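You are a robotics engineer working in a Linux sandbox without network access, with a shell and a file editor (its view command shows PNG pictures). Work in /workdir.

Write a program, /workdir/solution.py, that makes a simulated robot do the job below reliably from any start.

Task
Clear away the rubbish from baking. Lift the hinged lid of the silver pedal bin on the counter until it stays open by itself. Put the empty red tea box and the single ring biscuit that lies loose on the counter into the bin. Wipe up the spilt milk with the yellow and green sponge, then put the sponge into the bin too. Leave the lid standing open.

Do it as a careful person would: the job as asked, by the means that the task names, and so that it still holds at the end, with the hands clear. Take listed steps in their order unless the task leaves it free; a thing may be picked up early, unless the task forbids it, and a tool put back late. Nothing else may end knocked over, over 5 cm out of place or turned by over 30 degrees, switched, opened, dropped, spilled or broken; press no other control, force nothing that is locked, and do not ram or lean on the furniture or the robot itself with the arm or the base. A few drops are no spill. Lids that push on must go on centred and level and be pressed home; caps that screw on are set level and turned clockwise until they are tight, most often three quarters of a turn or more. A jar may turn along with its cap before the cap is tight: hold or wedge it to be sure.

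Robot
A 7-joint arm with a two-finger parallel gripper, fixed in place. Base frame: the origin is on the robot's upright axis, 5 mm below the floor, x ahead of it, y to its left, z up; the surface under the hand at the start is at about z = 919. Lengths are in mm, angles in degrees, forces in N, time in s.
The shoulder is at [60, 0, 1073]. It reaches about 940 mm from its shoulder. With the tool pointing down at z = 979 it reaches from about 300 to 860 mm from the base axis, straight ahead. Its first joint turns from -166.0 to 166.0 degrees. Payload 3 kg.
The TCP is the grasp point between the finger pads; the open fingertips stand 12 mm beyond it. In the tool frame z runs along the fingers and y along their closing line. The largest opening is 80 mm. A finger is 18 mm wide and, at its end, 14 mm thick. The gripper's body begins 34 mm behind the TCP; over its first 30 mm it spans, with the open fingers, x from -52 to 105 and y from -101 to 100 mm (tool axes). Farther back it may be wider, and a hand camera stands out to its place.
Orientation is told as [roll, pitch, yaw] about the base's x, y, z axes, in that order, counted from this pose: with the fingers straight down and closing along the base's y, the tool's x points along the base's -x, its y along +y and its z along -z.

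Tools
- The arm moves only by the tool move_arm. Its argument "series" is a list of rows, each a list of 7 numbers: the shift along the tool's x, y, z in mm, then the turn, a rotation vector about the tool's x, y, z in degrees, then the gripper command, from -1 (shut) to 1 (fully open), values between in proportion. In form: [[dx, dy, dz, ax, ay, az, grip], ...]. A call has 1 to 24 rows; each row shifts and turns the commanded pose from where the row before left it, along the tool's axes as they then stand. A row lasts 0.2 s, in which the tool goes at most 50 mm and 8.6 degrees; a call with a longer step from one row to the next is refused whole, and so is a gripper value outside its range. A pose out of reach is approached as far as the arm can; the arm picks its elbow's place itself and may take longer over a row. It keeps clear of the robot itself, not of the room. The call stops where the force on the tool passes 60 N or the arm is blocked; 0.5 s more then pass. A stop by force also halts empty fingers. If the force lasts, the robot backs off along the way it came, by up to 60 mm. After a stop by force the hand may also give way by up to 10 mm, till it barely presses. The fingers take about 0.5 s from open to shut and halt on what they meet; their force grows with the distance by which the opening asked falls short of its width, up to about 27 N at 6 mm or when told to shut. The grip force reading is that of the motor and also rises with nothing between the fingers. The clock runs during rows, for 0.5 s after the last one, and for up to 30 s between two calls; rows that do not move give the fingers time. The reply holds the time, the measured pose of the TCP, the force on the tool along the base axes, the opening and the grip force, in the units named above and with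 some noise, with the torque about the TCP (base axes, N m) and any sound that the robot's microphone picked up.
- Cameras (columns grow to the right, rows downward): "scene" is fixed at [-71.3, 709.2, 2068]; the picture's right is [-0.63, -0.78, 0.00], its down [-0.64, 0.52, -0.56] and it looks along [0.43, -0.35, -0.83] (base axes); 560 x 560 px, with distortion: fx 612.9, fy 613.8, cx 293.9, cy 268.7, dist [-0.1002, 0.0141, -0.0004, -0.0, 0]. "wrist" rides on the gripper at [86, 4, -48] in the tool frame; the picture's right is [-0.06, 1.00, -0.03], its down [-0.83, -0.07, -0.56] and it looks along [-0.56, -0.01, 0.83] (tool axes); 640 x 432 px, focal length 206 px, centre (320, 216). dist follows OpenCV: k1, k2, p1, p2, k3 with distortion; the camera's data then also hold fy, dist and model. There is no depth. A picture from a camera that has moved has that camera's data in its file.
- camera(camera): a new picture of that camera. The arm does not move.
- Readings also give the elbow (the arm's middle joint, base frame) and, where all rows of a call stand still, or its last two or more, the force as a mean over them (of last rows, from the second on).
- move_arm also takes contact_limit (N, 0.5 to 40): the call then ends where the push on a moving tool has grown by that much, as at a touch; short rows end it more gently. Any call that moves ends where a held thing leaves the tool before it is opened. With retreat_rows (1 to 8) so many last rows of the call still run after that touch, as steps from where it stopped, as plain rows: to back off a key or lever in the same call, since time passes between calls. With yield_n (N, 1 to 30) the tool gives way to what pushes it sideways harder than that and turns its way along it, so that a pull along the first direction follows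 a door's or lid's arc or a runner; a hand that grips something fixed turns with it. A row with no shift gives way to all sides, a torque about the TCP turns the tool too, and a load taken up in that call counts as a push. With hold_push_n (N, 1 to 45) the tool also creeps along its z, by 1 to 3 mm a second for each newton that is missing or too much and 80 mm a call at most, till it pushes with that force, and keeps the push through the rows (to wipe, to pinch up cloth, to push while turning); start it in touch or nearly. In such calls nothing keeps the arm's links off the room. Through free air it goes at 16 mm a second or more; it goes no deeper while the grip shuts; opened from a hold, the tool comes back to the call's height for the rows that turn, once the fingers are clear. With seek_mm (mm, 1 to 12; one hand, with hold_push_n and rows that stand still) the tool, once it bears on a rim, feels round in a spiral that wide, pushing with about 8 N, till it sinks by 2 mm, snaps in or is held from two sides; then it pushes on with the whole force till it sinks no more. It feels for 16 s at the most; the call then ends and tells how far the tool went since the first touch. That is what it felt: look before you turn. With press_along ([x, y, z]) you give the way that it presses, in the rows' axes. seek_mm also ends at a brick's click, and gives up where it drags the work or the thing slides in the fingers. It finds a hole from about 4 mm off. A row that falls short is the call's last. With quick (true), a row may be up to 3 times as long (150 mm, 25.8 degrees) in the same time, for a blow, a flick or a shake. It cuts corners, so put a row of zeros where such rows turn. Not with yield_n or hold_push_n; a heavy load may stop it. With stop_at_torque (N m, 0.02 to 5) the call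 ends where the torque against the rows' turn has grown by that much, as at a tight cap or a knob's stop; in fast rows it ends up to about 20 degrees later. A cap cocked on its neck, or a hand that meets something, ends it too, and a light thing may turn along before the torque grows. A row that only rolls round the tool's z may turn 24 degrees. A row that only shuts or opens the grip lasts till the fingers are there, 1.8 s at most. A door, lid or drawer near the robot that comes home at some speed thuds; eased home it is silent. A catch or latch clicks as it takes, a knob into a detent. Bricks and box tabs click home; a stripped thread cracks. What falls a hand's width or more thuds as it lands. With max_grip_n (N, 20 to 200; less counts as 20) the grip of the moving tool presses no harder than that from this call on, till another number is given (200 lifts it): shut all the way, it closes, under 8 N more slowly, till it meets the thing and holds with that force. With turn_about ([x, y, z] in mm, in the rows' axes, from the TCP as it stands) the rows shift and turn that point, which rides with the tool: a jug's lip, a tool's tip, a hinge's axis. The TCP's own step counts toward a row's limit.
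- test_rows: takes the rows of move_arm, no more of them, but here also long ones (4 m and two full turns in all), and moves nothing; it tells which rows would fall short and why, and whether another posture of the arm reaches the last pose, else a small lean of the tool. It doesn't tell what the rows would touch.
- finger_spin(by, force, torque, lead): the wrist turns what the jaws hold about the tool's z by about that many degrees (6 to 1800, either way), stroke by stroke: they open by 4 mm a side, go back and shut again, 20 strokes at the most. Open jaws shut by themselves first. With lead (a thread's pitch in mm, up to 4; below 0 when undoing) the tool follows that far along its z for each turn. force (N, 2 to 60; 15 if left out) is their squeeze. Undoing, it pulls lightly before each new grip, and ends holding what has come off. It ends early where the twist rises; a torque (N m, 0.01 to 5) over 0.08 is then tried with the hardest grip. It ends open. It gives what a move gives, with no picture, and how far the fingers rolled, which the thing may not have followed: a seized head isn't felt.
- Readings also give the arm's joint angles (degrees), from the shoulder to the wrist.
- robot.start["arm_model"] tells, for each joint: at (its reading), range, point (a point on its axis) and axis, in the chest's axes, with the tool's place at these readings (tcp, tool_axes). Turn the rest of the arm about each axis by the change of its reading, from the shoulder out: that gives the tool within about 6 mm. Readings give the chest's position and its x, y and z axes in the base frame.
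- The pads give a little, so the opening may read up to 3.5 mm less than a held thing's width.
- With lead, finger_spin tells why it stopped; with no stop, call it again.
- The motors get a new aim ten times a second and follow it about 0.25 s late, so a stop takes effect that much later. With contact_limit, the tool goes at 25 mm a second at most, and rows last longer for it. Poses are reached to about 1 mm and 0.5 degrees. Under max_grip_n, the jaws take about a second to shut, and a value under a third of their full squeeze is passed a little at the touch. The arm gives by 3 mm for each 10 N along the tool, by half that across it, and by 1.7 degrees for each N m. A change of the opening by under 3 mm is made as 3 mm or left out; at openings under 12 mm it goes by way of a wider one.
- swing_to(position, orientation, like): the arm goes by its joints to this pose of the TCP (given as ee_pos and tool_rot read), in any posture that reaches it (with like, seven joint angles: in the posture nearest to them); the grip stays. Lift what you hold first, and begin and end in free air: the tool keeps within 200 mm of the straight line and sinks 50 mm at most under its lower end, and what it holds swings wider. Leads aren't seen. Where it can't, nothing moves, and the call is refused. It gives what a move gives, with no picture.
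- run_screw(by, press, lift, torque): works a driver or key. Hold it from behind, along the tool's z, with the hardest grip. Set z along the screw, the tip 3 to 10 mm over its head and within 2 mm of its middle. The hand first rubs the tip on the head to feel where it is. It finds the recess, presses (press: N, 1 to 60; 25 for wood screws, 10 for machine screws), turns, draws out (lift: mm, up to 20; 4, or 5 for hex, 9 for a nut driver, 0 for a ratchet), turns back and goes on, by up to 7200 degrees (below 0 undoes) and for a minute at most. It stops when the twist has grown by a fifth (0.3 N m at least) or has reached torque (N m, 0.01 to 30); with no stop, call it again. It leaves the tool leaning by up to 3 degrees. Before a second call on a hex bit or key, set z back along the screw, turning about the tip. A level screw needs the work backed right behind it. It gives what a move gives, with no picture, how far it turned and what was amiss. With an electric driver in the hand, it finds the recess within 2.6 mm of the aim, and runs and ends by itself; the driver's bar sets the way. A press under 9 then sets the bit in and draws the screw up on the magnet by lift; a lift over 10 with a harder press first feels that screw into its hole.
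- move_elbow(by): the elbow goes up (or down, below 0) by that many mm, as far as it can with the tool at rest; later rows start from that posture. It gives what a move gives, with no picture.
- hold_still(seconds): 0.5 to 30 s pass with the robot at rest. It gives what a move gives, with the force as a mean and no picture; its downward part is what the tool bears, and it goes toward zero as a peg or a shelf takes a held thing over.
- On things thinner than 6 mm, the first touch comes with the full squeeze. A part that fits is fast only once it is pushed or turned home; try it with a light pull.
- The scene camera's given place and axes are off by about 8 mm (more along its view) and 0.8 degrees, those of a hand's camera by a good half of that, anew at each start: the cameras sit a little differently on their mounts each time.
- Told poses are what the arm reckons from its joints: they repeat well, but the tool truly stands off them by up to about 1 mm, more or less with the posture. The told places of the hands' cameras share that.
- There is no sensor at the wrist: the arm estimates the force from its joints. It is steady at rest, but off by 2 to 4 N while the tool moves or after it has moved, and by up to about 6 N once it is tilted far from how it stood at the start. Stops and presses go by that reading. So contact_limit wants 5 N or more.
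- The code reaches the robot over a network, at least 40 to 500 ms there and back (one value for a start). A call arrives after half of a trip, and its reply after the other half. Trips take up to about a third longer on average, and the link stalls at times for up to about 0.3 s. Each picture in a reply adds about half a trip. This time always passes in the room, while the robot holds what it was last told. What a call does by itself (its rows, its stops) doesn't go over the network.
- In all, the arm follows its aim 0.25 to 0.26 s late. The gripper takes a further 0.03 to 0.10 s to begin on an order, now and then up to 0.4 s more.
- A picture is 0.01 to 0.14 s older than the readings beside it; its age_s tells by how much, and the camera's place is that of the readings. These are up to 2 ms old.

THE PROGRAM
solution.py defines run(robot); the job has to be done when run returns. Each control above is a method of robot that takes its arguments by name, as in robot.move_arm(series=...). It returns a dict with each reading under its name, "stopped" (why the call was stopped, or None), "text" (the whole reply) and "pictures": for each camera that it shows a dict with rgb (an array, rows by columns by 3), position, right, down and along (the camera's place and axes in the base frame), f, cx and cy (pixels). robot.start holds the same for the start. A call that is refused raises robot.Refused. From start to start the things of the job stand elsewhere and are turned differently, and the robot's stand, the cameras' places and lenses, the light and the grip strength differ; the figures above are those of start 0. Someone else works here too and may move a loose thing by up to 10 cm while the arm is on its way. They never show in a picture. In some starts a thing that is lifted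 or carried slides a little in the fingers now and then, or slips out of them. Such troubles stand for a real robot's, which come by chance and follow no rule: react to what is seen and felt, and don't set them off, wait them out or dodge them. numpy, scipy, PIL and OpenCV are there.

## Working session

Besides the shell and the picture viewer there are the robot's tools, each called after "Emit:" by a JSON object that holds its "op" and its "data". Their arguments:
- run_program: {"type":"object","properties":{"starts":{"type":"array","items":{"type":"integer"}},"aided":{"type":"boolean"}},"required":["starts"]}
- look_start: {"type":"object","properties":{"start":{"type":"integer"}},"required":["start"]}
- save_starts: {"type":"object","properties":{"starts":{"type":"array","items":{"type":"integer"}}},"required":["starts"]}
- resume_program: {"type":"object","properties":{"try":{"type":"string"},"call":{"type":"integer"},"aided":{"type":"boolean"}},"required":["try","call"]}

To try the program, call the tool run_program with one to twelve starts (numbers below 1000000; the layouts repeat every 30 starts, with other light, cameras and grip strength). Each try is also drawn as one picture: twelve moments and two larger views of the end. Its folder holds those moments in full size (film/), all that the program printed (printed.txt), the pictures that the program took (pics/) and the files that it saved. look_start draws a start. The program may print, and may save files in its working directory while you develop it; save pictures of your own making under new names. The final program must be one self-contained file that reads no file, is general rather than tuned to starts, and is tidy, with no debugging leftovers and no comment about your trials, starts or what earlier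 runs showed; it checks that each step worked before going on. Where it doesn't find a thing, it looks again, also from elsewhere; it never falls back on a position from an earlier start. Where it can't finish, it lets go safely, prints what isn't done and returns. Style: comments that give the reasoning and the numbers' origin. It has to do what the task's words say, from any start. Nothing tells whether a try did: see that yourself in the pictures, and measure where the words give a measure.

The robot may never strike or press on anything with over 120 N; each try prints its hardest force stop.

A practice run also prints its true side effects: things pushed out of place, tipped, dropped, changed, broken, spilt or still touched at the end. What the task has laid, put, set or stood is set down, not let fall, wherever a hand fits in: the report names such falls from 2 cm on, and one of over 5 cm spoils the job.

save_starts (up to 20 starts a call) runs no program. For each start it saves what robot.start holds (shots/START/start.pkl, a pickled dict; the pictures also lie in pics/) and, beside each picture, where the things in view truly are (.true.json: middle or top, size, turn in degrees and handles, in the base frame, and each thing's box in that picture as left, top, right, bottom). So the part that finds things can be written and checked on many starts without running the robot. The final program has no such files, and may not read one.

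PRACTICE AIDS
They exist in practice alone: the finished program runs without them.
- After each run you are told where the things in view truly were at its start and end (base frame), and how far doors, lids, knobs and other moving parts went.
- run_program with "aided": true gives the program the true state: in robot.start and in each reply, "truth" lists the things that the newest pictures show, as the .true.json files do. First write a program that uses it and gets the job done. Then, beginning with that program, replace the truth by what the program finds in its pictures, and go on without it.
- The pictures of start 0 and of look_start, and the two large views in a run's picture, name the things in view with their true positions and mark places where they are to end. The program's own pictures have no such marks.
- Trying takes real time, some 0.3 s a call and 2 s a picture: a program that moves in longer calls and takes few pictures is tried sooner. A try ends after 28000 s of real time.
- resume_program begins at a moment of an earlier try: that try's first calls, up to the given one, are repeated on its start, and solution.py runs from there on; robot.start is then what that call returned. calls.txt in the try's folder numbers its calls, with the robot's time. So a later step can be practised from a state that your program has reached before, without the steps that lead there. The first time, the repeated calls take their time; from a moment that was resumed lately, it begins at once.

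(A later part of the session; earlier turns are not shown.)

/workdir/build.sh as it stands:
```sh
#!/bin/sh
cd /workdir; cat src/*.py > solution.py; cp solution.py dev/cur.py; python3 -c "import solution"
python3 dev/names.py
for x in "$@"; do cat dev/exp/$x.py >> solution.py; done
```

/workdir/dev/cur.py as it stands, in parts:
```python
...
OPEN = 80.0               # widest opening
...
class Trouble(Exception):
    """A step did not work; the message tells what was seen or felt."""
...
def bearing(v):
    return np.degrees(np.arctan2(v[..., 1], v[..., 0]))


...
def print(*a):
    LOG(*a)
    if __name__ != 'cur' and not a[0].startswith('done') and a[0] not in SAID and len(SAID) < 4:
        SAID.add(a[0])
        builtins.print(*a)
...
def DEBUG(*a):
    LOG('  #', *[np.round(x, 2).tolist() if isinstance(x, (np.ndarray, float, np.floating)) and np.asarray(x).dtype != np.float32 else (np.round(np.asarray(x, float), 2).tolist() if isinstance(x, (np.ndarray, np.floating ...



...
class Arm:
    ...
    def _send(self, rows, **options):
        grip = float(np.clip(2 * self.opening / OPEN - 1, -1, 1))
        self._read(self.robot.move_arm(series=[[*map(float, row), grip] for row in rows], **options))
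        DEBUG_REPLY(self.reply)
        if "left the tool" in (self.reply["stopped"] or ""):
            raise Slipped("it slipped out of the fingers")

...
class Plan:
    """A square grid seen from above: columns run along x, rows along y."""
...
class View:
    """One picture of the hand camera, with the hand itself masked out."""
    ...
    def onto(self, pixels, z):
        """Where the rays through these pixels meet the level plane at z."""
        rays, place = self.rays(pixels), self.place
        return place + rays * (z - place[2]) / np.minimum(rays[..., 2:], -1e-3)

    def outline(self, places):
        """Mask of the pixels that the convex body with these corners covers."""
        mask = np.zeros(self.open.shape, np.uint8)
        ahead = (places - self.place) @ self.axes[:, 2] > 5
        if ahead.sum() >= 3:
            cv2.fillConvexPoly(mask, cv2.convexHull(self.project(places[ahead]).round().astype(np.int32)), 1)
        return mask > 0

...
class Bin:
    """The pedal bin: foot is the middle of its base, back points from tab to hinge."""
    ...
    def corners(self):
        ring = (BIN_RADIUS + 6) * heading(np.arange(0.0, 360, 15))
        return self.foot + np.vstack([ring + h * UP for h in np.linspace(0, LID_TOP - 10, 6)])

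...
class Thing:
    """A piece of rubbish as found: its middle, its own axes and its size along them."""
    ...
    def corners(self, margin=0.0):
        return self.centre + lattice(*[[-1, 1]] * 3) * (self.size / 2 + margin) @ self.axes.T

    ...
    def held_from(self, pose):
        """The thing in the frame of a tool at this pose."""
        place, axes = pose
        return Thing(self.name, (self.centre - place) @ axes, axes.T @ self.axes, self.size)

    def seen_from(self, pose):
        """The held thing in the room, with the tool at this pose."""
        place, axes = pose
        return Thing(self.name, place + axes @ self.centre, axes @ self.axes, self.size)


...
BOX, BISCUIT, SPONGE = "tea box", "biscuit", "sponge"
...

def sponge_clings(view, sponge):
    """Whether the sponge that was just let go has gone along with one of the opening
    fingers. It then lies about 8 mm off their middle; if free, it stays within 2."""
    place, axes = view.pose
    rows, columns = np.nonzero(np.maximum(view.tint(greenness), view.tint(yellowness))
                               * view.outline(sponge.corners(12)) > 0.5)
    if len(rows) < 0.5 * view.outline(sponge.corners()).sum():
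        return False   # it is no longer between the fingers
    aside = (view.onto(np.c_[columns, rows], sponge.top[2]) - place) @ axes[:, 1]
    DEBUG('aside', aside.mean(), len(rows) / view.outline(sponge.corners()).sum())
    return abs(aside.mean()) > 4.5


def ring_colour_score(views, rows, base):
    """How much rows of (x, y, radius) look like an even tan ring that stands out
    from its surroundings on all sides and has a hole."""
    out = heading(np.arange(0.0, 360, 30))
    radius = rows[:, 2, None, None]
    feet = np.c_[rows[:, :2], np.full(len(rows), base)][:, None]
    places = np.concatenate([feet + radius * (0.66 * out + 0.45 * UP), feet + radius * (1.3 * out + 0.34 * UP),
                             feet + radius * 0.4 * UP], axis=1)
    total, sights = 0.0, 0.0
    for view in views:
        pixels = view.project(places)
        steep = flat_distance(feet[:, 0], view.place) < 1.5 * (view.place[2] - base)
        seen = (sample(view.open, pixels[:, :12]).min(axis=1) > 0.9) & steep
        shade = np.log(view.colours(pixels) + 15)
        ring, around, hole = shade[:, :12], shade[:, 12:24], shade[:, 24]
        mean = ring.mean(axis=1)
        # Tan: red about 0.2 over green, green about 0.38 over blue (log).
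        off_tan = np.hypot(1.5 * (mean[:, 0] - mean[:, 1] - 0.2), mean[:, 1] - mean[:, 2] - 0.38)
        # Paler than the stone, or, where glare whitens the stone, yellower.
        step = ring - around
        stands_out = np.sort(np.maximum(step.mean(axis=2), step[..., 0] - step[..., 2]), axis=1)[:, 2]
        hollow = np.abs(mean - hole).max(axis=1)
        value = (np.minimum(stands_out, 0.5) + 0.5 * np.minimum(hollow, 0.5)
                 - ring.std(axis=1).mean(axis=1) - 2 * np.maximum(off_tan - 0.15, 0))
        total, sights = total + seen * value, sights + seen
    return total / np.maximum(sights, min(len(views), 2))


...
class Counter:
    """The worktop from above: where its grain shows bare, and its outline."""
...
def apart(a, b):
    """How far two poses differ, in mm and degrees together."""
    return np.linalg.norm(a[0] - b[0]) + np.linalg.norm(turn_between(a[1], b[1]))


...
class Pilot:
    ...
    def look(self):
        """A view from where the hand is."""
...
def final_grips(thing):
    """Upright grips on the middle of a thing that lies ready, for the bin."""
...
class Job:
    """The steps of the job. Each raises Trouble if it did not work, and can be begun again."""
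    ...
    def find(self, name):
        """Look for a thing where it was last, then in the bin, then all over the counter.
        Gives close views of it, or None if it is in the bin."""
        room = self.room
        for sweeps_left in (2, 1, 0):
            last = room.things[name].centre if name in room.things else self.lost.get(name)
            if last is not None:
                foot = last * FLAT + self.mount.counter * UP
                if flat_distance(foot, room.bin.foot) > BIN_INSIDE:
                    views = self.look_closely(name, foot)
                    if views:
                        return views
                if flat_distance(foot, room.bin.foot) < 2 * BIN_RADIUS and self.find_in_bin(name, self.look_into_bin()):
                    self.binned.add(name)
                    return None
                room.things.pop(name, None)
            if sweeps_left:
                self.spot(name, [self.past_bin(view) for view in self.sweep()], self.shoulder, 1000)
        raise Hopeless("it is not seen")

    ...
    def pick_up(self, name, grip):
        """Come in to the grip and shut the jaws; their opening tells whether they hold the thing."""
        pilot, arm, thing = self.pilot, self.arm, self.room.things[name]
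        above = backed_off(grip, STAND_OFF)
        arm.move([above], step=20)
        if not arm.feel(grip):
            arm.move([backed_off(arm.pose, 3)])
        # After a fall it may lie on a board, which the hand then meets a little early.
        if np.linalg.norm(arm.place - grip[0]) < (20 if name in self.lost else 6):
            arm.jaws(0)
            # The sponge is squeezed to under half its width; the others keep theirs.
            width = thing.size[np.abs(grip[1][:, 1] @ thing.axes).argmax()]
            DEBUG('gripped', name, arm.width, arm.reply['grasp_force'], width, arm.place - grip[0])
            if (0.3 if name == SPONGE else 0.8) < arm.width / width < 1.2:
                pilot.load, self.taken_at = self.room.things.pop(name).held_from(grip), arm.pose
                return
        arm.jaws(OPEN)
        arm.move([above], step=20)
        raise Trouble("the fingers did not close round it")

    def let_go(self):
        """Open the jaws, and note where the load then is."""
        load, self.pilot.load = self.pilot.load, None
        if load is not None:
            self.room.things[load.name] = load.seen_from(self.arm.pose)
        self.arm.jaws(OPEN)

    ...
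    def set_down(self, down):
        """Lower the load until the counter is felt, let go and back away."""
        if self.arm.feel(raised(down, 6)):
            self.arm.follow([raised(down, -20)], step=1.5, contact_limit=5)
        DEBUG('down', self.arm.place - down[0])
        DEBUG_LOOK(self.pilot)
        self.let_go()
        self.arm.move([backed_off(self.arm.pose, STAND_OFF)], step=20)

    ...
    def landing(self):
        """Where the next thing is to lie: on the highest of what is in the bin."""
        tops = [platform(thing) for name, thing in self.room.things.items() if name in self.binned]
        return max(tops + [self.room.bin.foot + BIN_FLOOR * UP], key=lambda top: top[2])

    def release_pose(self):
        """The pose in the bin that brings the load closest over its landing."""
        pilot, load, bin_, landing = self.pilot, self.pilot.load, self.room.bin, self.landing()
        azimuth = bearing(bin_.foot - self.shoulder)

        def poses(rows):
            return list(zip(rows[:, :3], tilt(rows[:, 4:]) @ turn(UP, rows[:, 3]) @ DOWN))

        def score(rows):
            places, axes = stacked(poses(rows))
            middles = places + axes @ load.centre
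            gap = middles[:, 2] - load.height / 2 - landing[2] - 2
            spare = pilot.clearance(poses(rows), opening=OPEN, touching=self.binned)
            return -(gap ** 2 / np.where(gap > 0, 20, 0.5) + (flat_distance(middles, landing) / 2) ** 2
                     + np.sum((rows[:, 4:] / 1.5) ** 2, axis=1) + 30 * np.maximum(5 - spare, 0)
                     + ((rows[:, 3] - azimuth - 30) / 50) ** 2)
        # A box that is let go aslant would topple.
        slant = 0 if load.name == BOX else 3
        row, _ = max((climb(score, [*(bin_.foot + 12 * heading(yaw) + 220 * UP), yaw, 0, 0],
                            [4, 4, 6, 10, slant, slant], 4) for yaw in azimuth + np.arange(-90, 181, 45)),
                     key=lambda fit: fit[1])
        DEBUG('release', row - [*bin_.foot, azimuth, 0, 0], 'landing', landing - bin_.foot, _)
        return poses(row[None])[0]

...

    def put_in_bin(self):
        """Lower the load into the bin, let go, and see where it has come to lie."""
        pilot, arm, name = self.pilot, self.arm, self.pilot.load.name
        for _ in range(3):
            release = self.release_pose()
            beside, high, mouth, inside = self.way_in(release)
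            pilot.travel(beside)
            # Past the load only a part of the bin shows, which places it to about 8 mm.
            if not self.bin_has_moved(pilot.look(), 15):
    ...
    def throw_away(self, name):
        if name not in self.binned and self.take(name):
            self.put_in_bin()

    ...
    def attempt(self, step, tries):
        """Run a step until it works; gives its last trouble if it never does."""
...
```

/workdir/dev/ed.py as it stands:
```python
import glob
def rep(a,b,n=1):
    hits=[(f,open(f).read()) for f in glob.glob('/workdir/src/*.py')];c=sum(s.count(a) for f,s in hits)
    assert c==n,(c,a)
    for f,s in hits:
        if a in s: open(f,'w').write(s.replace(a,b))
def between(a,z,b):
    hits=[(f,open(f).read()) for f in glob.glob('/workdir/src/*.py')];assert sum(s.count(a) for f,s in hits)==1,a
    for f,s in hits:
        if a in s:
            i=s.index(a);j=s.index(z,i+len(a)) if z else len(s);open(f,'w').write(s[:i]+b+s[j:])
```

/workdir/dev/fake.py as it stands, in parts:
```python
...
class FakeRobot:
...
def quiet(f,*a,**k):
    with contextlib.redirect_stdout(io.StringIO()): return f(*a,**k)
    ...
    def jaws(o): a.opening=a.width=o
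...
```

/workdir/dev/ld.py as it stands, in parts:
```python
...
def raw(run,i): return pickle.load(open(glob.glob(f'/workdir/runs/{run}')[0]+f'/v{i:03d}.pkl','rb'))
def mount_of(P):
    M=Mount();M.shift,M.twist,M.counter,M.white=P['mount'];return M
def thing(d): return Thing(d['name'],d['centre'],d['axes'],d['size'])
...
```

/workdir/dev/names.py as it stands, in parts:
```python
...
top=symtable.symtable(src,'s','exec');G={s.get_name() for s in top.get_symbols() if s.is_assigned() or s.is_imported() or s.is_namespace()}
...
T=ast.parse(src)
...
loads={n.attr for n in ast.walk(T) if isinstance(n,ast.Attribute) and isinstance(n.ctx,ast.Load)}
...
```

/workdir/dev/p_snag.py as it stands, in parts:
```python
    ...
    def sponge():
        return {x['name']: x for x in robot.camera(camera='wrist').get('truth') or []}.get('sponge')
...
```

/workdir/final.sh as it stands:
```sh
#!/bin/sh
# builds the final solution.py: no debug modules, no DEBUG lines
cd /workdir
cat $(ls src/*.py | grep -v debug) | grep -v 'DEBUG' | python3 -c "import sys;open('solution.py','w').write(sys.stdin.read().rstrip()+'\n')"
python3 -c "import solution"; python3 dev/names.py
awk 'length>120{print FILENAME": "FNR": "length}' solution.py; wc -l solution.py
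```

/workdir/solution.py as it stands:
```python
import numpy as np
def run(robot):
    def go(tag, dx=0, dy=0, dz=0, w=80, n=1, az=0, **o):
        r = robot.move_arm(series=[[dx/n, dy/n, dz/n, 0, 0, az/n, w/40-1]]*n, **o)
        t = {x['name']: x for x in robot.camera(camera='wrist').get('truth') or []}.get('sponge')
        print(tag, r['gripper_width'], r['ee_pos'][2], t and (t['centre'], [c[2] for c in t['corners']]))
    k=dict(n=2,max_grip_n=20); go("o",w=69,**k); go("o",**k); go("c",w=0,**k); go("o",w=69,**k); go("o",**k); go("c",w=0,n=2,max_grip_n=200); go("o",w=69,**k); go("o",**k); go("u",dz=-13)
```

View /workdir/view/m.png

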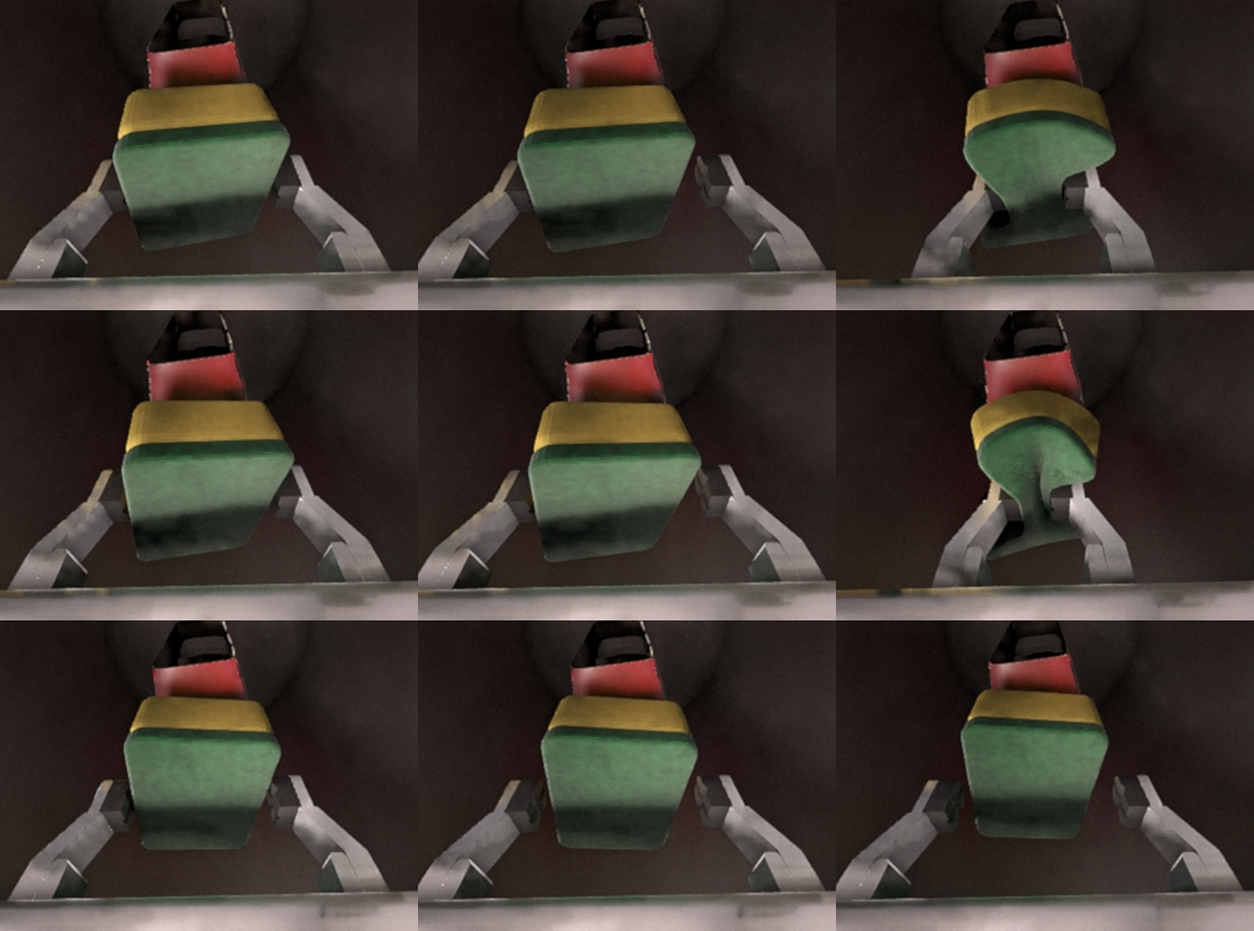

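```bash
cd /workdir/dev && grep -h -A2 "left the tool" ../runs/0[0-3]*/log.txt ../runs/0[0-3]*/printed.txt | cut -c1-200 | head -30; cat > /tmp/e5.py <<'EOF'
from ed import *
between('''def sponge_clings(''','''def ring_colour_score(''','''def sponge_shift(views, sponge):
    """How far the sponge between the fingers has moved along their closing line from
    one view to the next, both from the same place; 0 if it is no longer there."""
    middles = []
    for view in views:
        tint = np.maximum(view.tint(greenness), view.tint(yellowness)) * view.outline(sponge.corners(12))
        if tint.sum() < 0.25 * view.outline(sponge.corners()).sum():
            return 0.0
        middles.append(view.onto(ndimage.center_of_mass(tint)[::-1], sponge.top[2]) @ view.pose[1][:, 1])
    DEBUG('sponge shift', np.ptp(middles), tint.sum() / view.outline(sponge.corners()).sum())
    return np.ptp(middles)


''')
between('''            self.let_go()
            # The rising finger''','''            self.binned.add(name)
            way_out''','''            if name == SPONGE:
                self.free_sponge()
            self.let_go()
''')
rep('''    def put_in_bin(self):''','''    def free_sponge(self):
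        """Open the jaws, and see that the sponge does not follow a finger over its last 5 mm.
        If it clings, the rising hand would tip it off the pile, so it is gripped again."""
        views = []
        for opening in (OPEN - 10, OPEN):
            self.arm.jaws(opening)
            views.append(self.pilot.look())
        if sponge_shift(views, self.pilot.load.seen_from(self.arm.pose)) > 2:
            self.arm.jaws(0)
            raise Trouble("the sponge clings to a finger")

    def put_in_bin(self):''')
EOF
PYTHONPATH=. python3 /tmp/e5.py && cd .. && ./build.sh && cd dev && cat > t34.py <<'EOF'
from fake import *
import json
P=raw('043_start103',40);M=mount_of(P);load=thing(P['load'])
C=np.array([P['right'],P['down'],P['along']]).T;Rc=P['R'].T@C;pc=P['R'].T@(np.array(P['position'])-P['tcp'])
def V(f):
    f=f'/workdir/runs/050_start103/pics/{f}_wrist.png'
    d=json.load(open(f[:-3]+'json'));d['rgb']=cv2.imread(f)[...,::-1]
    R=Rotation.from_matrix(np.array([d['right'],d['down'],d['along']]).T@Rc.T).as_matrix();pose=(d['position']-R@pc,R)
    return View(d,M,pose,80)
for p in ((167,169),(174,176),(180,182)):
    v=[V(x) for x in p];sponge_shift(v,load.seen_from(v[0].pose))
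EOF
python3 t34.py
```

```text
  ! 177.9 [143.3, 460.8, 1332.0] 51.8 ['heard: thud', 'stopped in row 9: the held thing left the tool; the commanded pose is now the measured one']
  trouble: it slipped out of the fingers
  # view 19 180.6 [49.7, -13.0, 27.7, 109.9, 5.7, 84.6, -4.4]
--
  ! 134.9 [637.7, 400.5, 1102.1] 52.1 ['stopped in row 24: the held thing left the tool; the commanded pose is now the measured one']
  trouble: it slipped out of the fingers
  trouble: no free way was found
--
  ! 132.7 [743.8, 392.8, 1003.8] 53.5 ['stopped in row 4: the held thing left the tool; the commanded pose is now the measured one']
  trouble: it slipped out of the fingers
  # view 15 140.8 [20.0, 17.2, 13.9, 86.1, -5.5, 55.9, 3.0]
--
  ! 160.7 [635.8, 399.5, 1099.9] 49.7 ['stopped in row 24: the held thing left the tool; the commanded pose is now the measured one']
  trouble: it slipped out of the fingers
  # view 18 166.2 [19.5, 16.7, 18.5, 80.5, -5.8, 74.6, 2.8]
--
  ! 132.5 [711.5, -158.4, 1007.5] 61.8 ['stopped in row 3: the held thing left the tool; the commanded pose is now the measured one']
  trouble: it slipped out of the fingers
  # view 15 141.3 [-1.2, 11.3, -9.5, 86.5, 1.8, 73.4, -0.6]
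--
  ! 158.8 [715.9, -93.7, 1159.2] 52.0 ['heard: thud', 'stopped in row 13: the held thing left the tool; the commanded pose is now the measured one']
  trouble: it slipped out of the fingers
  # view 18 163.8 [0.3, 29.7, -8.2, 55.6, 4.1, 97.9, -1.1]
--
  ! 167.6 [593.7, 153.4, 1225.8] 52.7 ['heard: thud', 'stopped in row 8: the held thing left the tool; the commanded pose is now the measured one']
  trouble: it slipped out of the fingers
  # view 19 172.0 [29.5, 4.7, -12.5, 90.7, 1.0, 87.6, -0.3]
--
  ! 170.3 [469.5, -443.0, 1120.0] 53.7 ['stopped in row 4: the held thing left the tool; the commanded pose is now the measured one']
  trouble: it slipped out of the fingers
  # sponge shift 3.34 0.64
  # sponge shift 3.05 0.57
  # sponge shift 0.09 0.6
```

```bash
cd /workdir/dev && cat > /tmp/e6.py <<'EOF'
from ed import *
rep('self.pilot.load.seen_from(self.arm.pose)) > 2:','self.pilot.load.seen_from(self.arm.pose)) > 1.5:')
rep('''if "left the tool" in (self.reply["stopped"] or ""):''','''if self.opening == 0 and "left the tool" in (self.reply["stopped"] or ""):''')
EOF
PYTHONPATH=. python3 /tmp/e6.py && cd .. && ./build.sh && cd dev && cat > mkres.py <<'EOF'
# builds a resume program: the Job's state at view 40 of 043_start103, going on from the release of the sponge
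from fake import *
import base64,zlib
J,P=quiet(job_at,'043_start103',40)
P34=raw('043_start103',34);sp=thing(P34['things'][SPONGE])
st=J.pilot.robot.start;W={k:v for k,v in P.items() if k in('position',)}
c=J.room.counter
S=dict(model=st['arm_model'],chest=st['chest position'],W=W,mount=P['mount'],bin=P['bin'],things=P['things'],load=P['load'],bowl=J.room.bowl,
  taken=min(final_grips(sp),key=lambda g:apart(g,(P34['tcp'],P34['R']))),bare=c.bare,arrs=[np.float16(x) for x in(c._inside.round(),c._bare_round.round(),c._bare_share.round(2))],milk=J.milk)
blob=base64.b64encode(zlib.compress(pickle.dumps(S))).decode();print(len(blob))
open('../solution.py','w').write(open('cur.py').read()+f'''
BLOB="{blob}"
def run(robot):
    import base64,zlib,types
    S=pickle.loads(zlib.decompress(base64.b64decode(BLOB)))
    robot.start.update({{'arm_model':S['model'],'chest position':S['chest'],'pictures':{{'wrist':S['W']}}}})
    J=Job(robot);m=J.mount;m.shift,m.twist,m.counter,m.white=S['mount'];th=lambda d:Thing(d['name'],d['centre'],d['axes'],d['size'])
    r=J.room;r.bin=Bin(S['bin']['foot'],S['bin']['facing'],S['bin']['lid']);r.things={{k:th(v) for k,v in S['things'].items()}};r.bowl=S['bowl']
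    r.counter=c=Counter.__new__(Counter);c.plan=Plan(J.middle,1000,2.5);c.bare=S['bare'];c._inside,c._bare_round,c._bare_share=[np.float32(x) for x in S['arrs']]
    J.pilot.load=th(S['load']);J.taken_at=S['taken'];J.binned={{BOX,BISCUIT}};J.arm.opening=0;J.milk=S['milk'];J.sizes[SPONGE]=J.pilot.load.size
    a=J.arm;keep=a.move,a.feel,J.pilot.travel,J.bin_has_moved,J.free_sponge
    a.move=a.feel=J.pilot.travel=lambda *x,**k:True;J.bin_has_moved=lambda *x:False
    def free():
        a.move,a.feel,J.pilot.travel,J.bin_has_moved,J.free_sponge=keep;J.free_sponge()
    J.free_sponge=free
    print('result '+str(J.attempt(lambda:J.throw_away(SPONGE),8)));J.attempt(J.open_lid,2)
''')
EOF
python3 mkres.py
```

```text
249424
```

Emit:
{"op": "resume_program", "data": {"try": "043_start103", "call": 136, "aided": true}}

```text
start 103: the program ran to its end; ended at 441 s after 53 calls; force stops 0; side effects: none; picture: runs/051_start103/film.png
truly, at the start (base frame, mm): pedal bin lid middle [453.0, 468.0, 1270.0], turned to -0.0 degrees (shut 0.0, open 94.0); ring biscuit middle [457.0, 229.0, 913.0], turned -139.0 degrees; pedal bin middle [454.0, 468.0, 1079.0], turned -55.0 degrees; tea box middle [681.0, 124.0, 946.0], turned 21.0 degrees; sponge middle [742.0, -15.0, 923.0]
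truly, at the end (base frame, mm): pedal bin lid middle [568.0, 549.0, 1382.0], turned to 90.2 degrees (shut 0.0, open 94.0); pedal bin middle [454.0, 468.0, 1079.0], turned -55.0 degrees; tea box middle [457.0, 470.0, 999.0], turned 134.0 degrees; sponge middle [464.0, 477.0, 1097.0]
truly, parts that move: pedal bin lid turns from 0 (shut) to 94 (open) degrees: -0 at the start, -0 to 90.2 on the way, 90.2 at the end; pedal turns from 0 (shut) to 6 (open) degrees: -0 at the start, -0 to -0 on the way, -0 at the end; kitchen scale tare button slides from 0 (shut) to 2 (open) mm: -0 at the start, -0 to -0 on the way, -0 at the end; dial turns from 0 (shut) to 355 (open) degrees: 0 at the start, 0 to 0 on the way, 0 at the end
  trouble: the sponge clings to a finger
result None
```

```bash
cd /workdir; cut -c1-170 runs/051_start103/log.txt; ./build.sh
```

```text
  # release [8.68, 7.77, 203.5, 6.25, 0.0, 0.0] landing [9.0, 7.5, 180.33] -0.27
  # way in -0.62 23.0 8.14 [0.0, 0.0, 0.0, 0.0]
  # view 1 349.6 [54.1, 12.0, -4.6, 97.2, 0.9, 70.8, -6.6] load off [-1.3, 0.2, 2.9] None 24.6 16.8
  # view 2 349.6 [54.1, 12.0, -4.6, 97.2, 0.9, 70.8, -6.6] load off [-1.3, 0.2, 2.9] None 24.6 16.8
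  # view 3 349.6 [54.1, 12.0, -4.6, 97.2, 0.9, 70.8, -6.6] load off [-1.3, 0.2, 2.9] None 24.6 16.8
  # view 4 353.2 [54.0, 12.0, -4.6, 97.2, 1.2, 70.9, -6.8] load off [-4.6, -1.5, 6.1] None 70.1 0.0
  # view 5 355.2 [54.0, 12.0, -4.6, 97.2, 1.3, 70.9, -6.8] load off [-4.9, -7.3, 6.1] None 80.0 0.1
  # sponge shift 3.19 0.62
  # view 6 362.4 [52.9, 11.7, -3.8, 83.4, 1.1, 84.8, -7.1] load off [-5.1, 0.1, 11.1] None 22.5 16.5
  # view 7 364.7 [52.3, 16.5, -3.2, 64.9, 0.6, 98.6, -6.9] load off [-3.4, 10.1, 27.1] None 10.3 9.4
  trouble: the sponge clings to a finger
  ! 376.8 [738.9, -16.1, 946.6] 6.2 ['stopped in row 6: the force on the tool changed by as much as was asked; the commanded pose now lies on the ro']
  ! 378.3 [739.8, -16.0, 942.9] 6.2 ['stopped in row 3: the force on the tool changed by as much as was asked; the commanded pose now lies on the ro']
  # down [0.68, -1.65, 14.91]
  # view 8 378.3 [15.4, 31.7, -19.7, 95.0, 12.5, 55.1, -32.5] load off [-3.8, 15.8, 15.9] None 6.2 17.3
  # view 9 385.7 [12.4, 31.7, -22.8, 55.5, 11.4, 97.7, -5.1]
  # sponge 1.08 [1.08, 0.27, 0.42] [-0.01, -0.0, 1.0]
  # ERR sponge [0.82, 0.5, 1.25]  2 None
  # view 10 389.7 [7.8, 12.2, -13.6, 91.8, 14.6, 72.6, -72.3]
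  # sponge 1.14 [1.14, 0.23, 0.29] [0.0, 0.0, 1.0]
  # ERR sponge [-2.06, -0.91, 0.98]  2 None
  # view 11 393.4 [19.9, 24.7, -20.0, 96.4, 9.6, 60.5, -22.3]
  # sponge 1.1 [1.1, 0.0, 0.0] [0.0, 0.0, 1.0]
  # ERR sponge [-2.49, 0.03, 0.92]  2 None
  # sponge 1.11 [1.11, 0.0, 0.0] [0.0, 0.0, 1.0]
  # ERR sponge [-2.06, -0.41, 0.91]  2 None
  # gripped sponge 28.6 12.7 59.92 [0.36, -0.89, 0.19]
  # release [8.68, 7.77, 203.5, 6.25, 0.0, 0.0] landing [9.0, 7.5, 180.33] -0.27
  # way in -0.62 23.0 8.14 [0.0, 0.0, 0.0, 0.0]
  # view 12 410.0 [35.8, -7.9, -1.4, 93.7, -0.1, 93.8, -22.0] load off [-1.8, -0.7, 3.4] None 24.7 17.1
  # bin [453.6, 468.62] 0.56 0.43
  # ERR bin [-0.4, 0.62, -0.28] 0.86
  # view 13 414.1 [48.3, 16.6, 1.9, 64.9, -0.7, 98.6, -5.7] load off [-1.9, 0.1, 2.1] None 24.7 16.5
  # view 14 423.0 [47.1, 12.2, 3.0, 96.7, -0.8, 71.3, -6.0] load off [-1.3, 0.4, 2.8] None 24.7 16.6
  # view 15 424.9 [47.1, 12.2, 3.0, 96.8, -0.8, 71.2, -5.6] load off [0.1, 0.6, 9.4] None 70.5 0.1
  # view 16 426.7 [47.1, 12.2, 3.0, 96.8, -0.8, 71.2, -5.6] load off [0.1, 0.6, 9.4] None 80.0 0.1
  # sponge shift 0.0 0.71
  # view 17 431.2 [46.5, 12.2, 3.7, 82.5, -0.9, 85.5, -6.2]
  # view 18 433.5 [46.5, 16.1, 4.2, 65.6, -1.0, 98.3, -5.6]
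  # sponge 1.09 [1.09, 0.24, 0.3] [0.0, 0.0, 1.0]
  # ERR sponge [-3.03, -0.77, 7.27]  2 None
result None
  # view 19 440.9 [43.9, -23.9, 4.7, 91.2, 2.9, 93.0, -2.4]
  # mouth 29.67 161.67
  # lid 91.0 0.45 [0.06, 0.13, 0.16, 0.23, 0.32, 0.44, 0.4]
  # bin [453.85, 469.0] 0.55 0.24
  # ERR bin [-0.15, 1.0, -0.28] -0.14
```

```bash
cd /workdir; for r in runs/03[4-6]*; do echo -n "$r "; grep -B1 "done: put the" $r/log.txt | grep ERR | sed 's/.*ERR \([a-z ]*\) \(\[[^]]*\]\).*/\2/' | tr '\n' ' '; grep "load off" $r/log.txt | tail -1 | sed 's/.*load off//' | cut -c1-20 | tr '\n' ' '; grep "# release" $r/log.txt | tail -1 | cut -c12-90; done; grep -h "ERR biscuit" runs/03[4-6]*/log.txt | head -3; python3 - <<'EOF'
import json,glob
for n in (0,5,13,20):
    for f in glob.glob(f'/workdir/shots/{n}/**/*scene*.true.json',recursive=True):
        T=json.load(open(f));T=T if isinstance(T,list) else T.get('things',T)
        print([{k:v for k,v in t.items() if k in('size','foot_top_z','top_z')} for t in T if t['name'] in('ring biscuit','sponge')])
EOF
```

```text
runs/034_start16 [-1.67, -0.48, 1.51] [1.08, -3.15, 4.41] [-1.95, 0.51, 7.54]  [-0.4, -0.2, 2.6] N  [10.69, 4.57, 209.5, 30.0, 0.0, 0.0] landing [10.5, 5.0, 185.81] -0.01
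runs/035_start20 [-0.37, -2.53, -0.3] [0.85, -2.52, 2.21] [-1.32, -2.62, 4.77]  [-1.6, 0.4, 0.5] No  [7.6, 8.29, 199.0, 10.0, 0.0, 0.0] landing [8.0, 8.0, 173.03] -0.5
runs/035_start21 [-1.2, -1.57, 0.12] [-0.25, -0.12, 2.35] [1.38, -0.49, 5.76]  [-1.0, 0.2, 3.7] No  [-13.7, 12.26, 212.5, 91.25, 0.0, 0.38] landing [-13.5, 11.5, 188.44] -1.57
runs/035_start22 [-1.0, -1.92, 2.45] [0.1, -0.32, 5.75] [0.03, -2.83, 7.78]  [-1.5, -0.7, 2.0] N  [3.69, 12.21, 202.0, 30.0, 0.0, 0.0] landing [3.0, 12.0, 178.61] -0.01
runs/035_start23 [-0.75, 1.68, -0.17] [-3.5, -2.53, 0.98] [-1.91, -0.13, 4.82]  [-0.2, -1.2, 1.6] N  [8.14, 2.18, 211.75, 30.0, 0.0, 0.0] landing [8.0, 3.0, 188.31] -0.0
runs/035_start24 [-2.55, -2.14, 0.09] [-0.7, -2.0, 2.24] [-1.43, -2.88, 4.63]  [-0.4, 0.6, 2.4] No  [-2.5, 12.83, 200.5, 46.25, 0.0, 0.0] landing [-2.0, 13.0, 176.3] -0.11
runs/035_start26 [-0.48, -0.17, -0.4] [2.02, -4.92, 1.94] [-0.42, -2.71, 5.31]  [-1.7, -0.6, 1.0] N  [-0.56, -0.05, 198.25, 37.5, -0.75, 0.38] landing [-1.0, -2.0, 172.68] -1.08
runs/036_start27 [-1.19, -1.68, 2.34] [2.88, -3.0, 6.11] [-1.06, -2.14, 8.22]  [-1.1, 0.5, 3.1] No  [2.91, 11.06, 199.75, 0.0, 0.0, 0.0] landing [3.5, 11.0, 175.55] -0.42
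runs/036_start28 [-1.84, -1.26, 0.67] [0.27, -0.1, 3.49] [-1.28, -1.53, 6.33]  [-1.0, 0.9, 1.9] No  [-1.74, 12.01, 200.5, 31.25, 0.0, 0.0] landing [-1.0, 12.0, 177.66] -0.0
runs/036_start44 [-0.5, -2.3, 1.48] [-0.5, -2.15, 3.79] [-0.96, -2.58, 6.51]  [-0.6, -0.5, 1.2] N  [3.26, 9.96, 215.5, 28.75, 0.0, 0.0] landing [3.0, 10.0, 192.62] -0.0
runs/036_start46 [1.7, 2.01, 0.56] [-5.15, -1.4, 4.11] [-2.33, 0.07, 7.92]  [-0.4, 0.4, -0.5] N  [-1.53, 1.34, 210.25, 41.25, 0.0, 0.0] landing [-2.5, 0.5, 187.1] -0.12
runs/036_start49 [-0.25, 1.86, 1.31] [-0.38, -1.5, 5.1] [-2.36, 1.02, 8.15]  [-0.1, -1.0, 2.2] N  [-3.03, -6.37, 214.75, 8.75, -0.75, 0.38] landing [-5.0, -7.5, 191.58] -2.59
runs/036_start55 [-1.01, -1.08, 1.38] [3.55, -0.23, 5.17] [0.73, -2.37, 8.09]  [-0.3, 0.3, 1.7] No  [5.52, 10.23, 199.0, 15.0, 0.0, 0.0] landing [5.0, 9.5, 173.59] -0.34
  # ERR biscuit [1.2, -2.9, -1.96] [-8.5, -8.5, -0.53] 2 0
  # ERR biscuit [0.7, -1.4, 2.75] [-8.0, -8.0, -0.36] 2 0
  # ERR biscuit [0.2, -0.9, 2.5] [-9.5, -9.5, -0.87] 2 0
[{'size': [58.0, 58.0, 17.0], 'foot_top_z': [917.0, 934.0]}, {'top_z': 951.0}]
[{'size': [54.0, 54.0, 16.0], 'foot_top_z': [914.0, 930.0]}, {'top_z': 948.0}]
[{'size': [58.0, 58.0, 17.0], 'foot_top_z': [905.0, 922.0]}, {'top_z': 938.0}]
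[{'size': [61.0, 61.0, 18.0], 'foot_top_z': [914.0, 932.0]}, {'top_z': 948.0}]
```

```bash
cd /workdir/dev && cat > /tmp/e7.py <<'EOF'
from ed import *
rep('''        azimuth = bearing(bin_.foot - self.shoulder)

        def poses(rows):''','''        azimuth = bearing(bin_.foot - self.shoulder)
        # 2 mm over its rest; the sponge rests about 5 mm lower than the sizes add up to.
        level = landing[2] + load.height / 2 + 2 - 5 * (load.name == SPONGE)

        def poses(rows):''')
rep("gap = middles[:, 2] - load.height / 2 - landing[2] - 2","gap = middles[:, 2] - level")
rep('''.held_from(grip), arm.pose
                return
''','''.held_from(grip), arm.pose
                self.lost.pop(name, None)
                return
''')
EOF
PYTHONPATH=. python3 /tmp/e7.py && cd .. && ./build.sh && ./final.sh && grep -n -i "debug\|start [0-9]\|trial\|truth\|pickle\|open(" solution.py
```

```text
2029 solution.py
```

Emit:
{"op": "run_program", "data": {"starts": [134,135,136,137]}}

```text
start 134: the program ran to its end; ended at 346 s after 137 calls; force stops 0; side effects: none; picture: runs/052_start134/film.png
truly, at the start (base frame, mm): pedal bin lid middle [330.0, 495.0, 1285.0], turned to -0.0 degrees (shut 0.0, open 94.0); ring biscuit middle [342.0, 145.0, 928.0], turned 51.0 degrees; pedal bin middle [330.0, 496.0, 1094.0], turned -28.0 degrees; tea box middle [683.0, -35.0, 963.0], turned -100.0 degrees; sponge middle [480.0, 44.0, 938.0]
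truly, at the end (base frame, mm): pedal bin lid middle [396.0, 619.0, 1397.0], turned to 90.2 degrees (shut 0.0, open 94.0); pedal bin middle [330.0, 496.0, 1094.0], turned -28.0 degrees; sponge middle [327.0, 507.0, 1124.0]
truly, parts that move: pedal bin lid turns from 0 (shut) to 94 (open) degrees: -0 at the start, -0 to 90.2 on the way, 90.2 at the end; pedal turns from 0 (shut) to 6 (open) degrees: -0 at the start, -0 to -0 on the way, -0 at the end; spice drawer slides from 0 (shut) to 380 (open) mm: 0 at the start, 0 to 0 on the way, 0 at the end; kitchen scale tare button slides from 0 (shut) to 2 (open) mm: -0 at the start, -0 to -0 on the way, -0 at the end
done: open the lid
done: put the tea box into the bin
done: put the biscuit into the bin
done: wipe up the milk
done: put the sponge into the bin
done: leave the lid standing open

start 135: the program ran to its end; ended at 318 s after 137 calls; force stops 0; side effects: none; picture: runs/052_start135/film.png
truly, at the start (base frame, mm): pedal bin lid middle [289.0, 603.0, 1272.0], turned to -0.0 degrees (shut 0.0, open 94.0); ring biscuit middle [467.0, 380.0, 916.0], turned -147.0 degrees; pedal bin middle [290.0, 604.0, 1081.0], turned -52.0 degrees; tea box middle [515.0, 261.0, 947.0], turned 172.0 degrees; sponge middle [555.0, 105.0, 925.0]
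truly, at the end (base frame, mm): pedal bin lid middle [402.0, 689.0, 1384.0], turned to 90.5 degrees (shut 0.0, open 94.0); pedal bin middle [290.0, 604.0, 1081.0], turned -52.0 degrees; sponge middle [290.0, 604.0, 1113.0]
truly, parts that move: pedal bin lid turns from 0 (shut) to 94 (open) degrees: -0 at the start, -0 to 90.5 on the way, 90.5 at the end; pedal turns from 0 (shut) to 6 (open) degrees: -0 at the start, -0 to -0 on the way, -0 at the end
done: open the lid
done: put the tea box into the bin
done: put the biscuit into the bin
done: wipe up the milk
done: put the sponge into the bin
done: leave the lid standing open

start 136: the program ran to its end; ended at 374 s after 138 calls; force stops 0; side effects: none; picture: runs/052_start136/film.png
truly, at the start (base frame, mm): pedal bin lid middle [700.0, -70.0, 1268.0], turned to -0.0 degrees (shut 0.0, open 94.0); ring biscuit middle [550.0, -449.0, 911.0], turned 86.0 degrees; pedal bin middle [701.0, -70.0, 1078.0], turned -93.0 degrees; tea box middle [674.0, -639.0, 945.0], turned -168.0 degrees; sponge middle [408.0, -580.0, 922.0]; pedal middle [551.0, -62.0, 944.0], turned to -0.0 degrees (shut 0.0, open 6.0)
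truly, at the end (base frame, mm): pedal bin lid middle [840.0, -78.0, 1380.0], turned to 90.2 degrees (shut 0.0, open 94.0); pedal bin middle [701.0, -70.0, 1078.0], turned -93.0 degrees; sponge middle [715.0, -73.0, 1101.0]
truly, parts that move: pedal bin lid turns from 0 (shut) to 94 (open) degrees: -0 at the start, -0 to 90.2 on the way, 90.2 at the end; pedal turns from 0 (shut) to 6 (open) degrees: -0 at the start, -0 to -0 on the way, -0 at the end; kitchen scale tare button slides from 0 (shut) to 2 (open) mm: -0 at the start, -0 to -0 on the way, -0 at the end
done: open the lid
done: put the tea box into the bin
done: put the biscuit into the bin
done: wipe up the milk
done: put the sponge into the bin
done: leave the lid standing open

start 137: the program ran to its end; ended at 322 s after 140 calls; force stops 0; side effects: none; picture: runs/052_start137/film.png
truly, at the start (base frame, mm): pedal bin lid middle [476.0, 490.0, 1277.0], turned to -0.0 degrees (shut 0.0, open 94.0); ring biscuit middle [699.0, 81.0, 921.0], turned 118.0 degrees; pedal bin middle [476.0, 491.0, 1087.0], turned -32.0 degrees; tea box middle [797.0, -39.0, 954.0], turned -135.0 degrees; sponge middle [606.0, -28.0, 930.0]
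truly, at the end (base frame, mm): pedal bin lid middle [551.0, 610.0, 1389.0], turned to 90.8 degrees (shut 0.0, open 94.0); pedal bin middle [476.0, 491.0, 1087.0], turned -32.0 degrees; sponge middle [473.0, 487.0, 1110.0]
truly, parts that move: pedal bin lid turns from 0 (shut) to 94 (open) degrees: -0 at the start, -0 to 90.8 on the way, 90.8 at the end; pedal turns from 0 (shut) to 6 (open) degrees: -0 at the start, -0 to -0 on the way, -0 at the end; spice drawer slides from 0 (shut) to 380 (open) mm: 0 at the start, 0 to 0 on the way, 0 at the end; napkin drawer slides from 0 (shut) to 380 (open) mm: 0 at the start, 0 to 0 on the way, 0 at the end; dial turns from 0 (shut) to 355 (open) degrees: 0 at the start, 0 to 0 on the way, 0 at the end
done: open the lid
done: put the tea box into the bin
done: put the biscuit into the bin
done: wipe up the milk
done: put the sponge into the bin
done: leave the lid standing open
```

```bash
cd /workdir; md5sum solution.py; cp solution.py dev/final_052.py; ls runs/052_start134 runs/052_start134/film | tr '\n' ' '; ls runs/052_start134/pics | grep -c png; cat > dev/verify.py <<'EOF'
import sys,glob,json,cv2,numpy as np
rows=[]
for r in sorted(x for p in sys.argv[1:] for x in glob.glob('/workdir/runs/'+p)):
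    film=cv2.imread(r+'/film.png');F=sorted(glob.glob(r+'/film/*.png'))
    F=[f for f in F if 'wrist' not in f]
    a,b=cv2.imread(F[0]),cv2.imread(F[11])
    P=sorted(glob.glob(r+'/pics/*wrist.png'),key=lambda x:int(x.split('/')[-1].split('_')[0]))
    I=[cv2.imread(p) for p in P];dark=[np.median(i[:200,200:440])<60 for i in I]
    groups=[];g=[]
    for k,d in enumerate(dark+[False]):
        if d: g.append(k)
        elif g: groups.append(g);g=[]
    groups=[g for g in groups if len(g)>1][-2:]
    H=330;ims=[cv2.resize(x[x.shape[0]*2//5:],None,fx=H/(x.shape[0]*.6),fy=H/(x.shape[0]*.6))[:H] for x in (a,b)]
    ims+=[cv2.resize(I[g[-2]][100:300,240:400],(264,H)) for g in groups]
    row=np.hstack(ims);row=np.pad(row,((0,0),(0,1630-row.shape[1]),(0,0)));cv2.putText(row,r.split('start')[-1],(4,24),0,.9,(0,0,255),2);rows.append(row)
cv2.imwrite('/workdir/view/v.png',np.vstack(rows))
EOF
python3 dev/verify.py '052*'
```

```text
6156394310e258a53fc17ead44e1c55c  solution.py
runs/052_start134: calls.txt film film.png pics printed.txt solution.py  runs/052_start134/film: 00_0s.png 01_21s.png 02_48s.png 03_82s.png 04_116s.png 05_143s.png 06_161s.png 07_191s.png 08_229s.png 09_272s.png 10_307s.png 11_346s.png 37Traceback (most recent call last):
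  File "/workdir/dev/verify.py", line 16, in <module>
    row=np.hstack(ims);row=np.pad(row,((0,0),(0,1630-row.shape[1]),(0,0)));cv2.putText(row,r.split('start')[-1],(4,24),0,.9,(0,0,255),2);rows.append(row)
                           ~~~~~~^^^^^^^^^^^^^^^^^^^^^^^^^^^^^^^^^^^^^^^^^
    pad_width = _as_pairs(pad_width, array.ndim, as_index=True)
    raise ValueError("index can't contain negative values")
ValueError: index can't contain negative values
```

View /workdir/view/v.png

```text
The path /workdir/view/v.png does not exist. Please provide a valid path.
```

```bash
cd /workdir; python3 -c "
import cv2;print(cv2.imread('runs/052_start134/film/11_346s.png').shape)"; sed -i 's/a,b=cv2.imread(F\[0\]),cv2.imread(F\[11\])/a,b=[x[:,:x.shape[0]] for x in (cv2.imread(F[0]),cv2.imread(F[11]))]/' dev/verify.py; python3 dev/verify.py '052*'
```

```text
(400, 640, 3)
```

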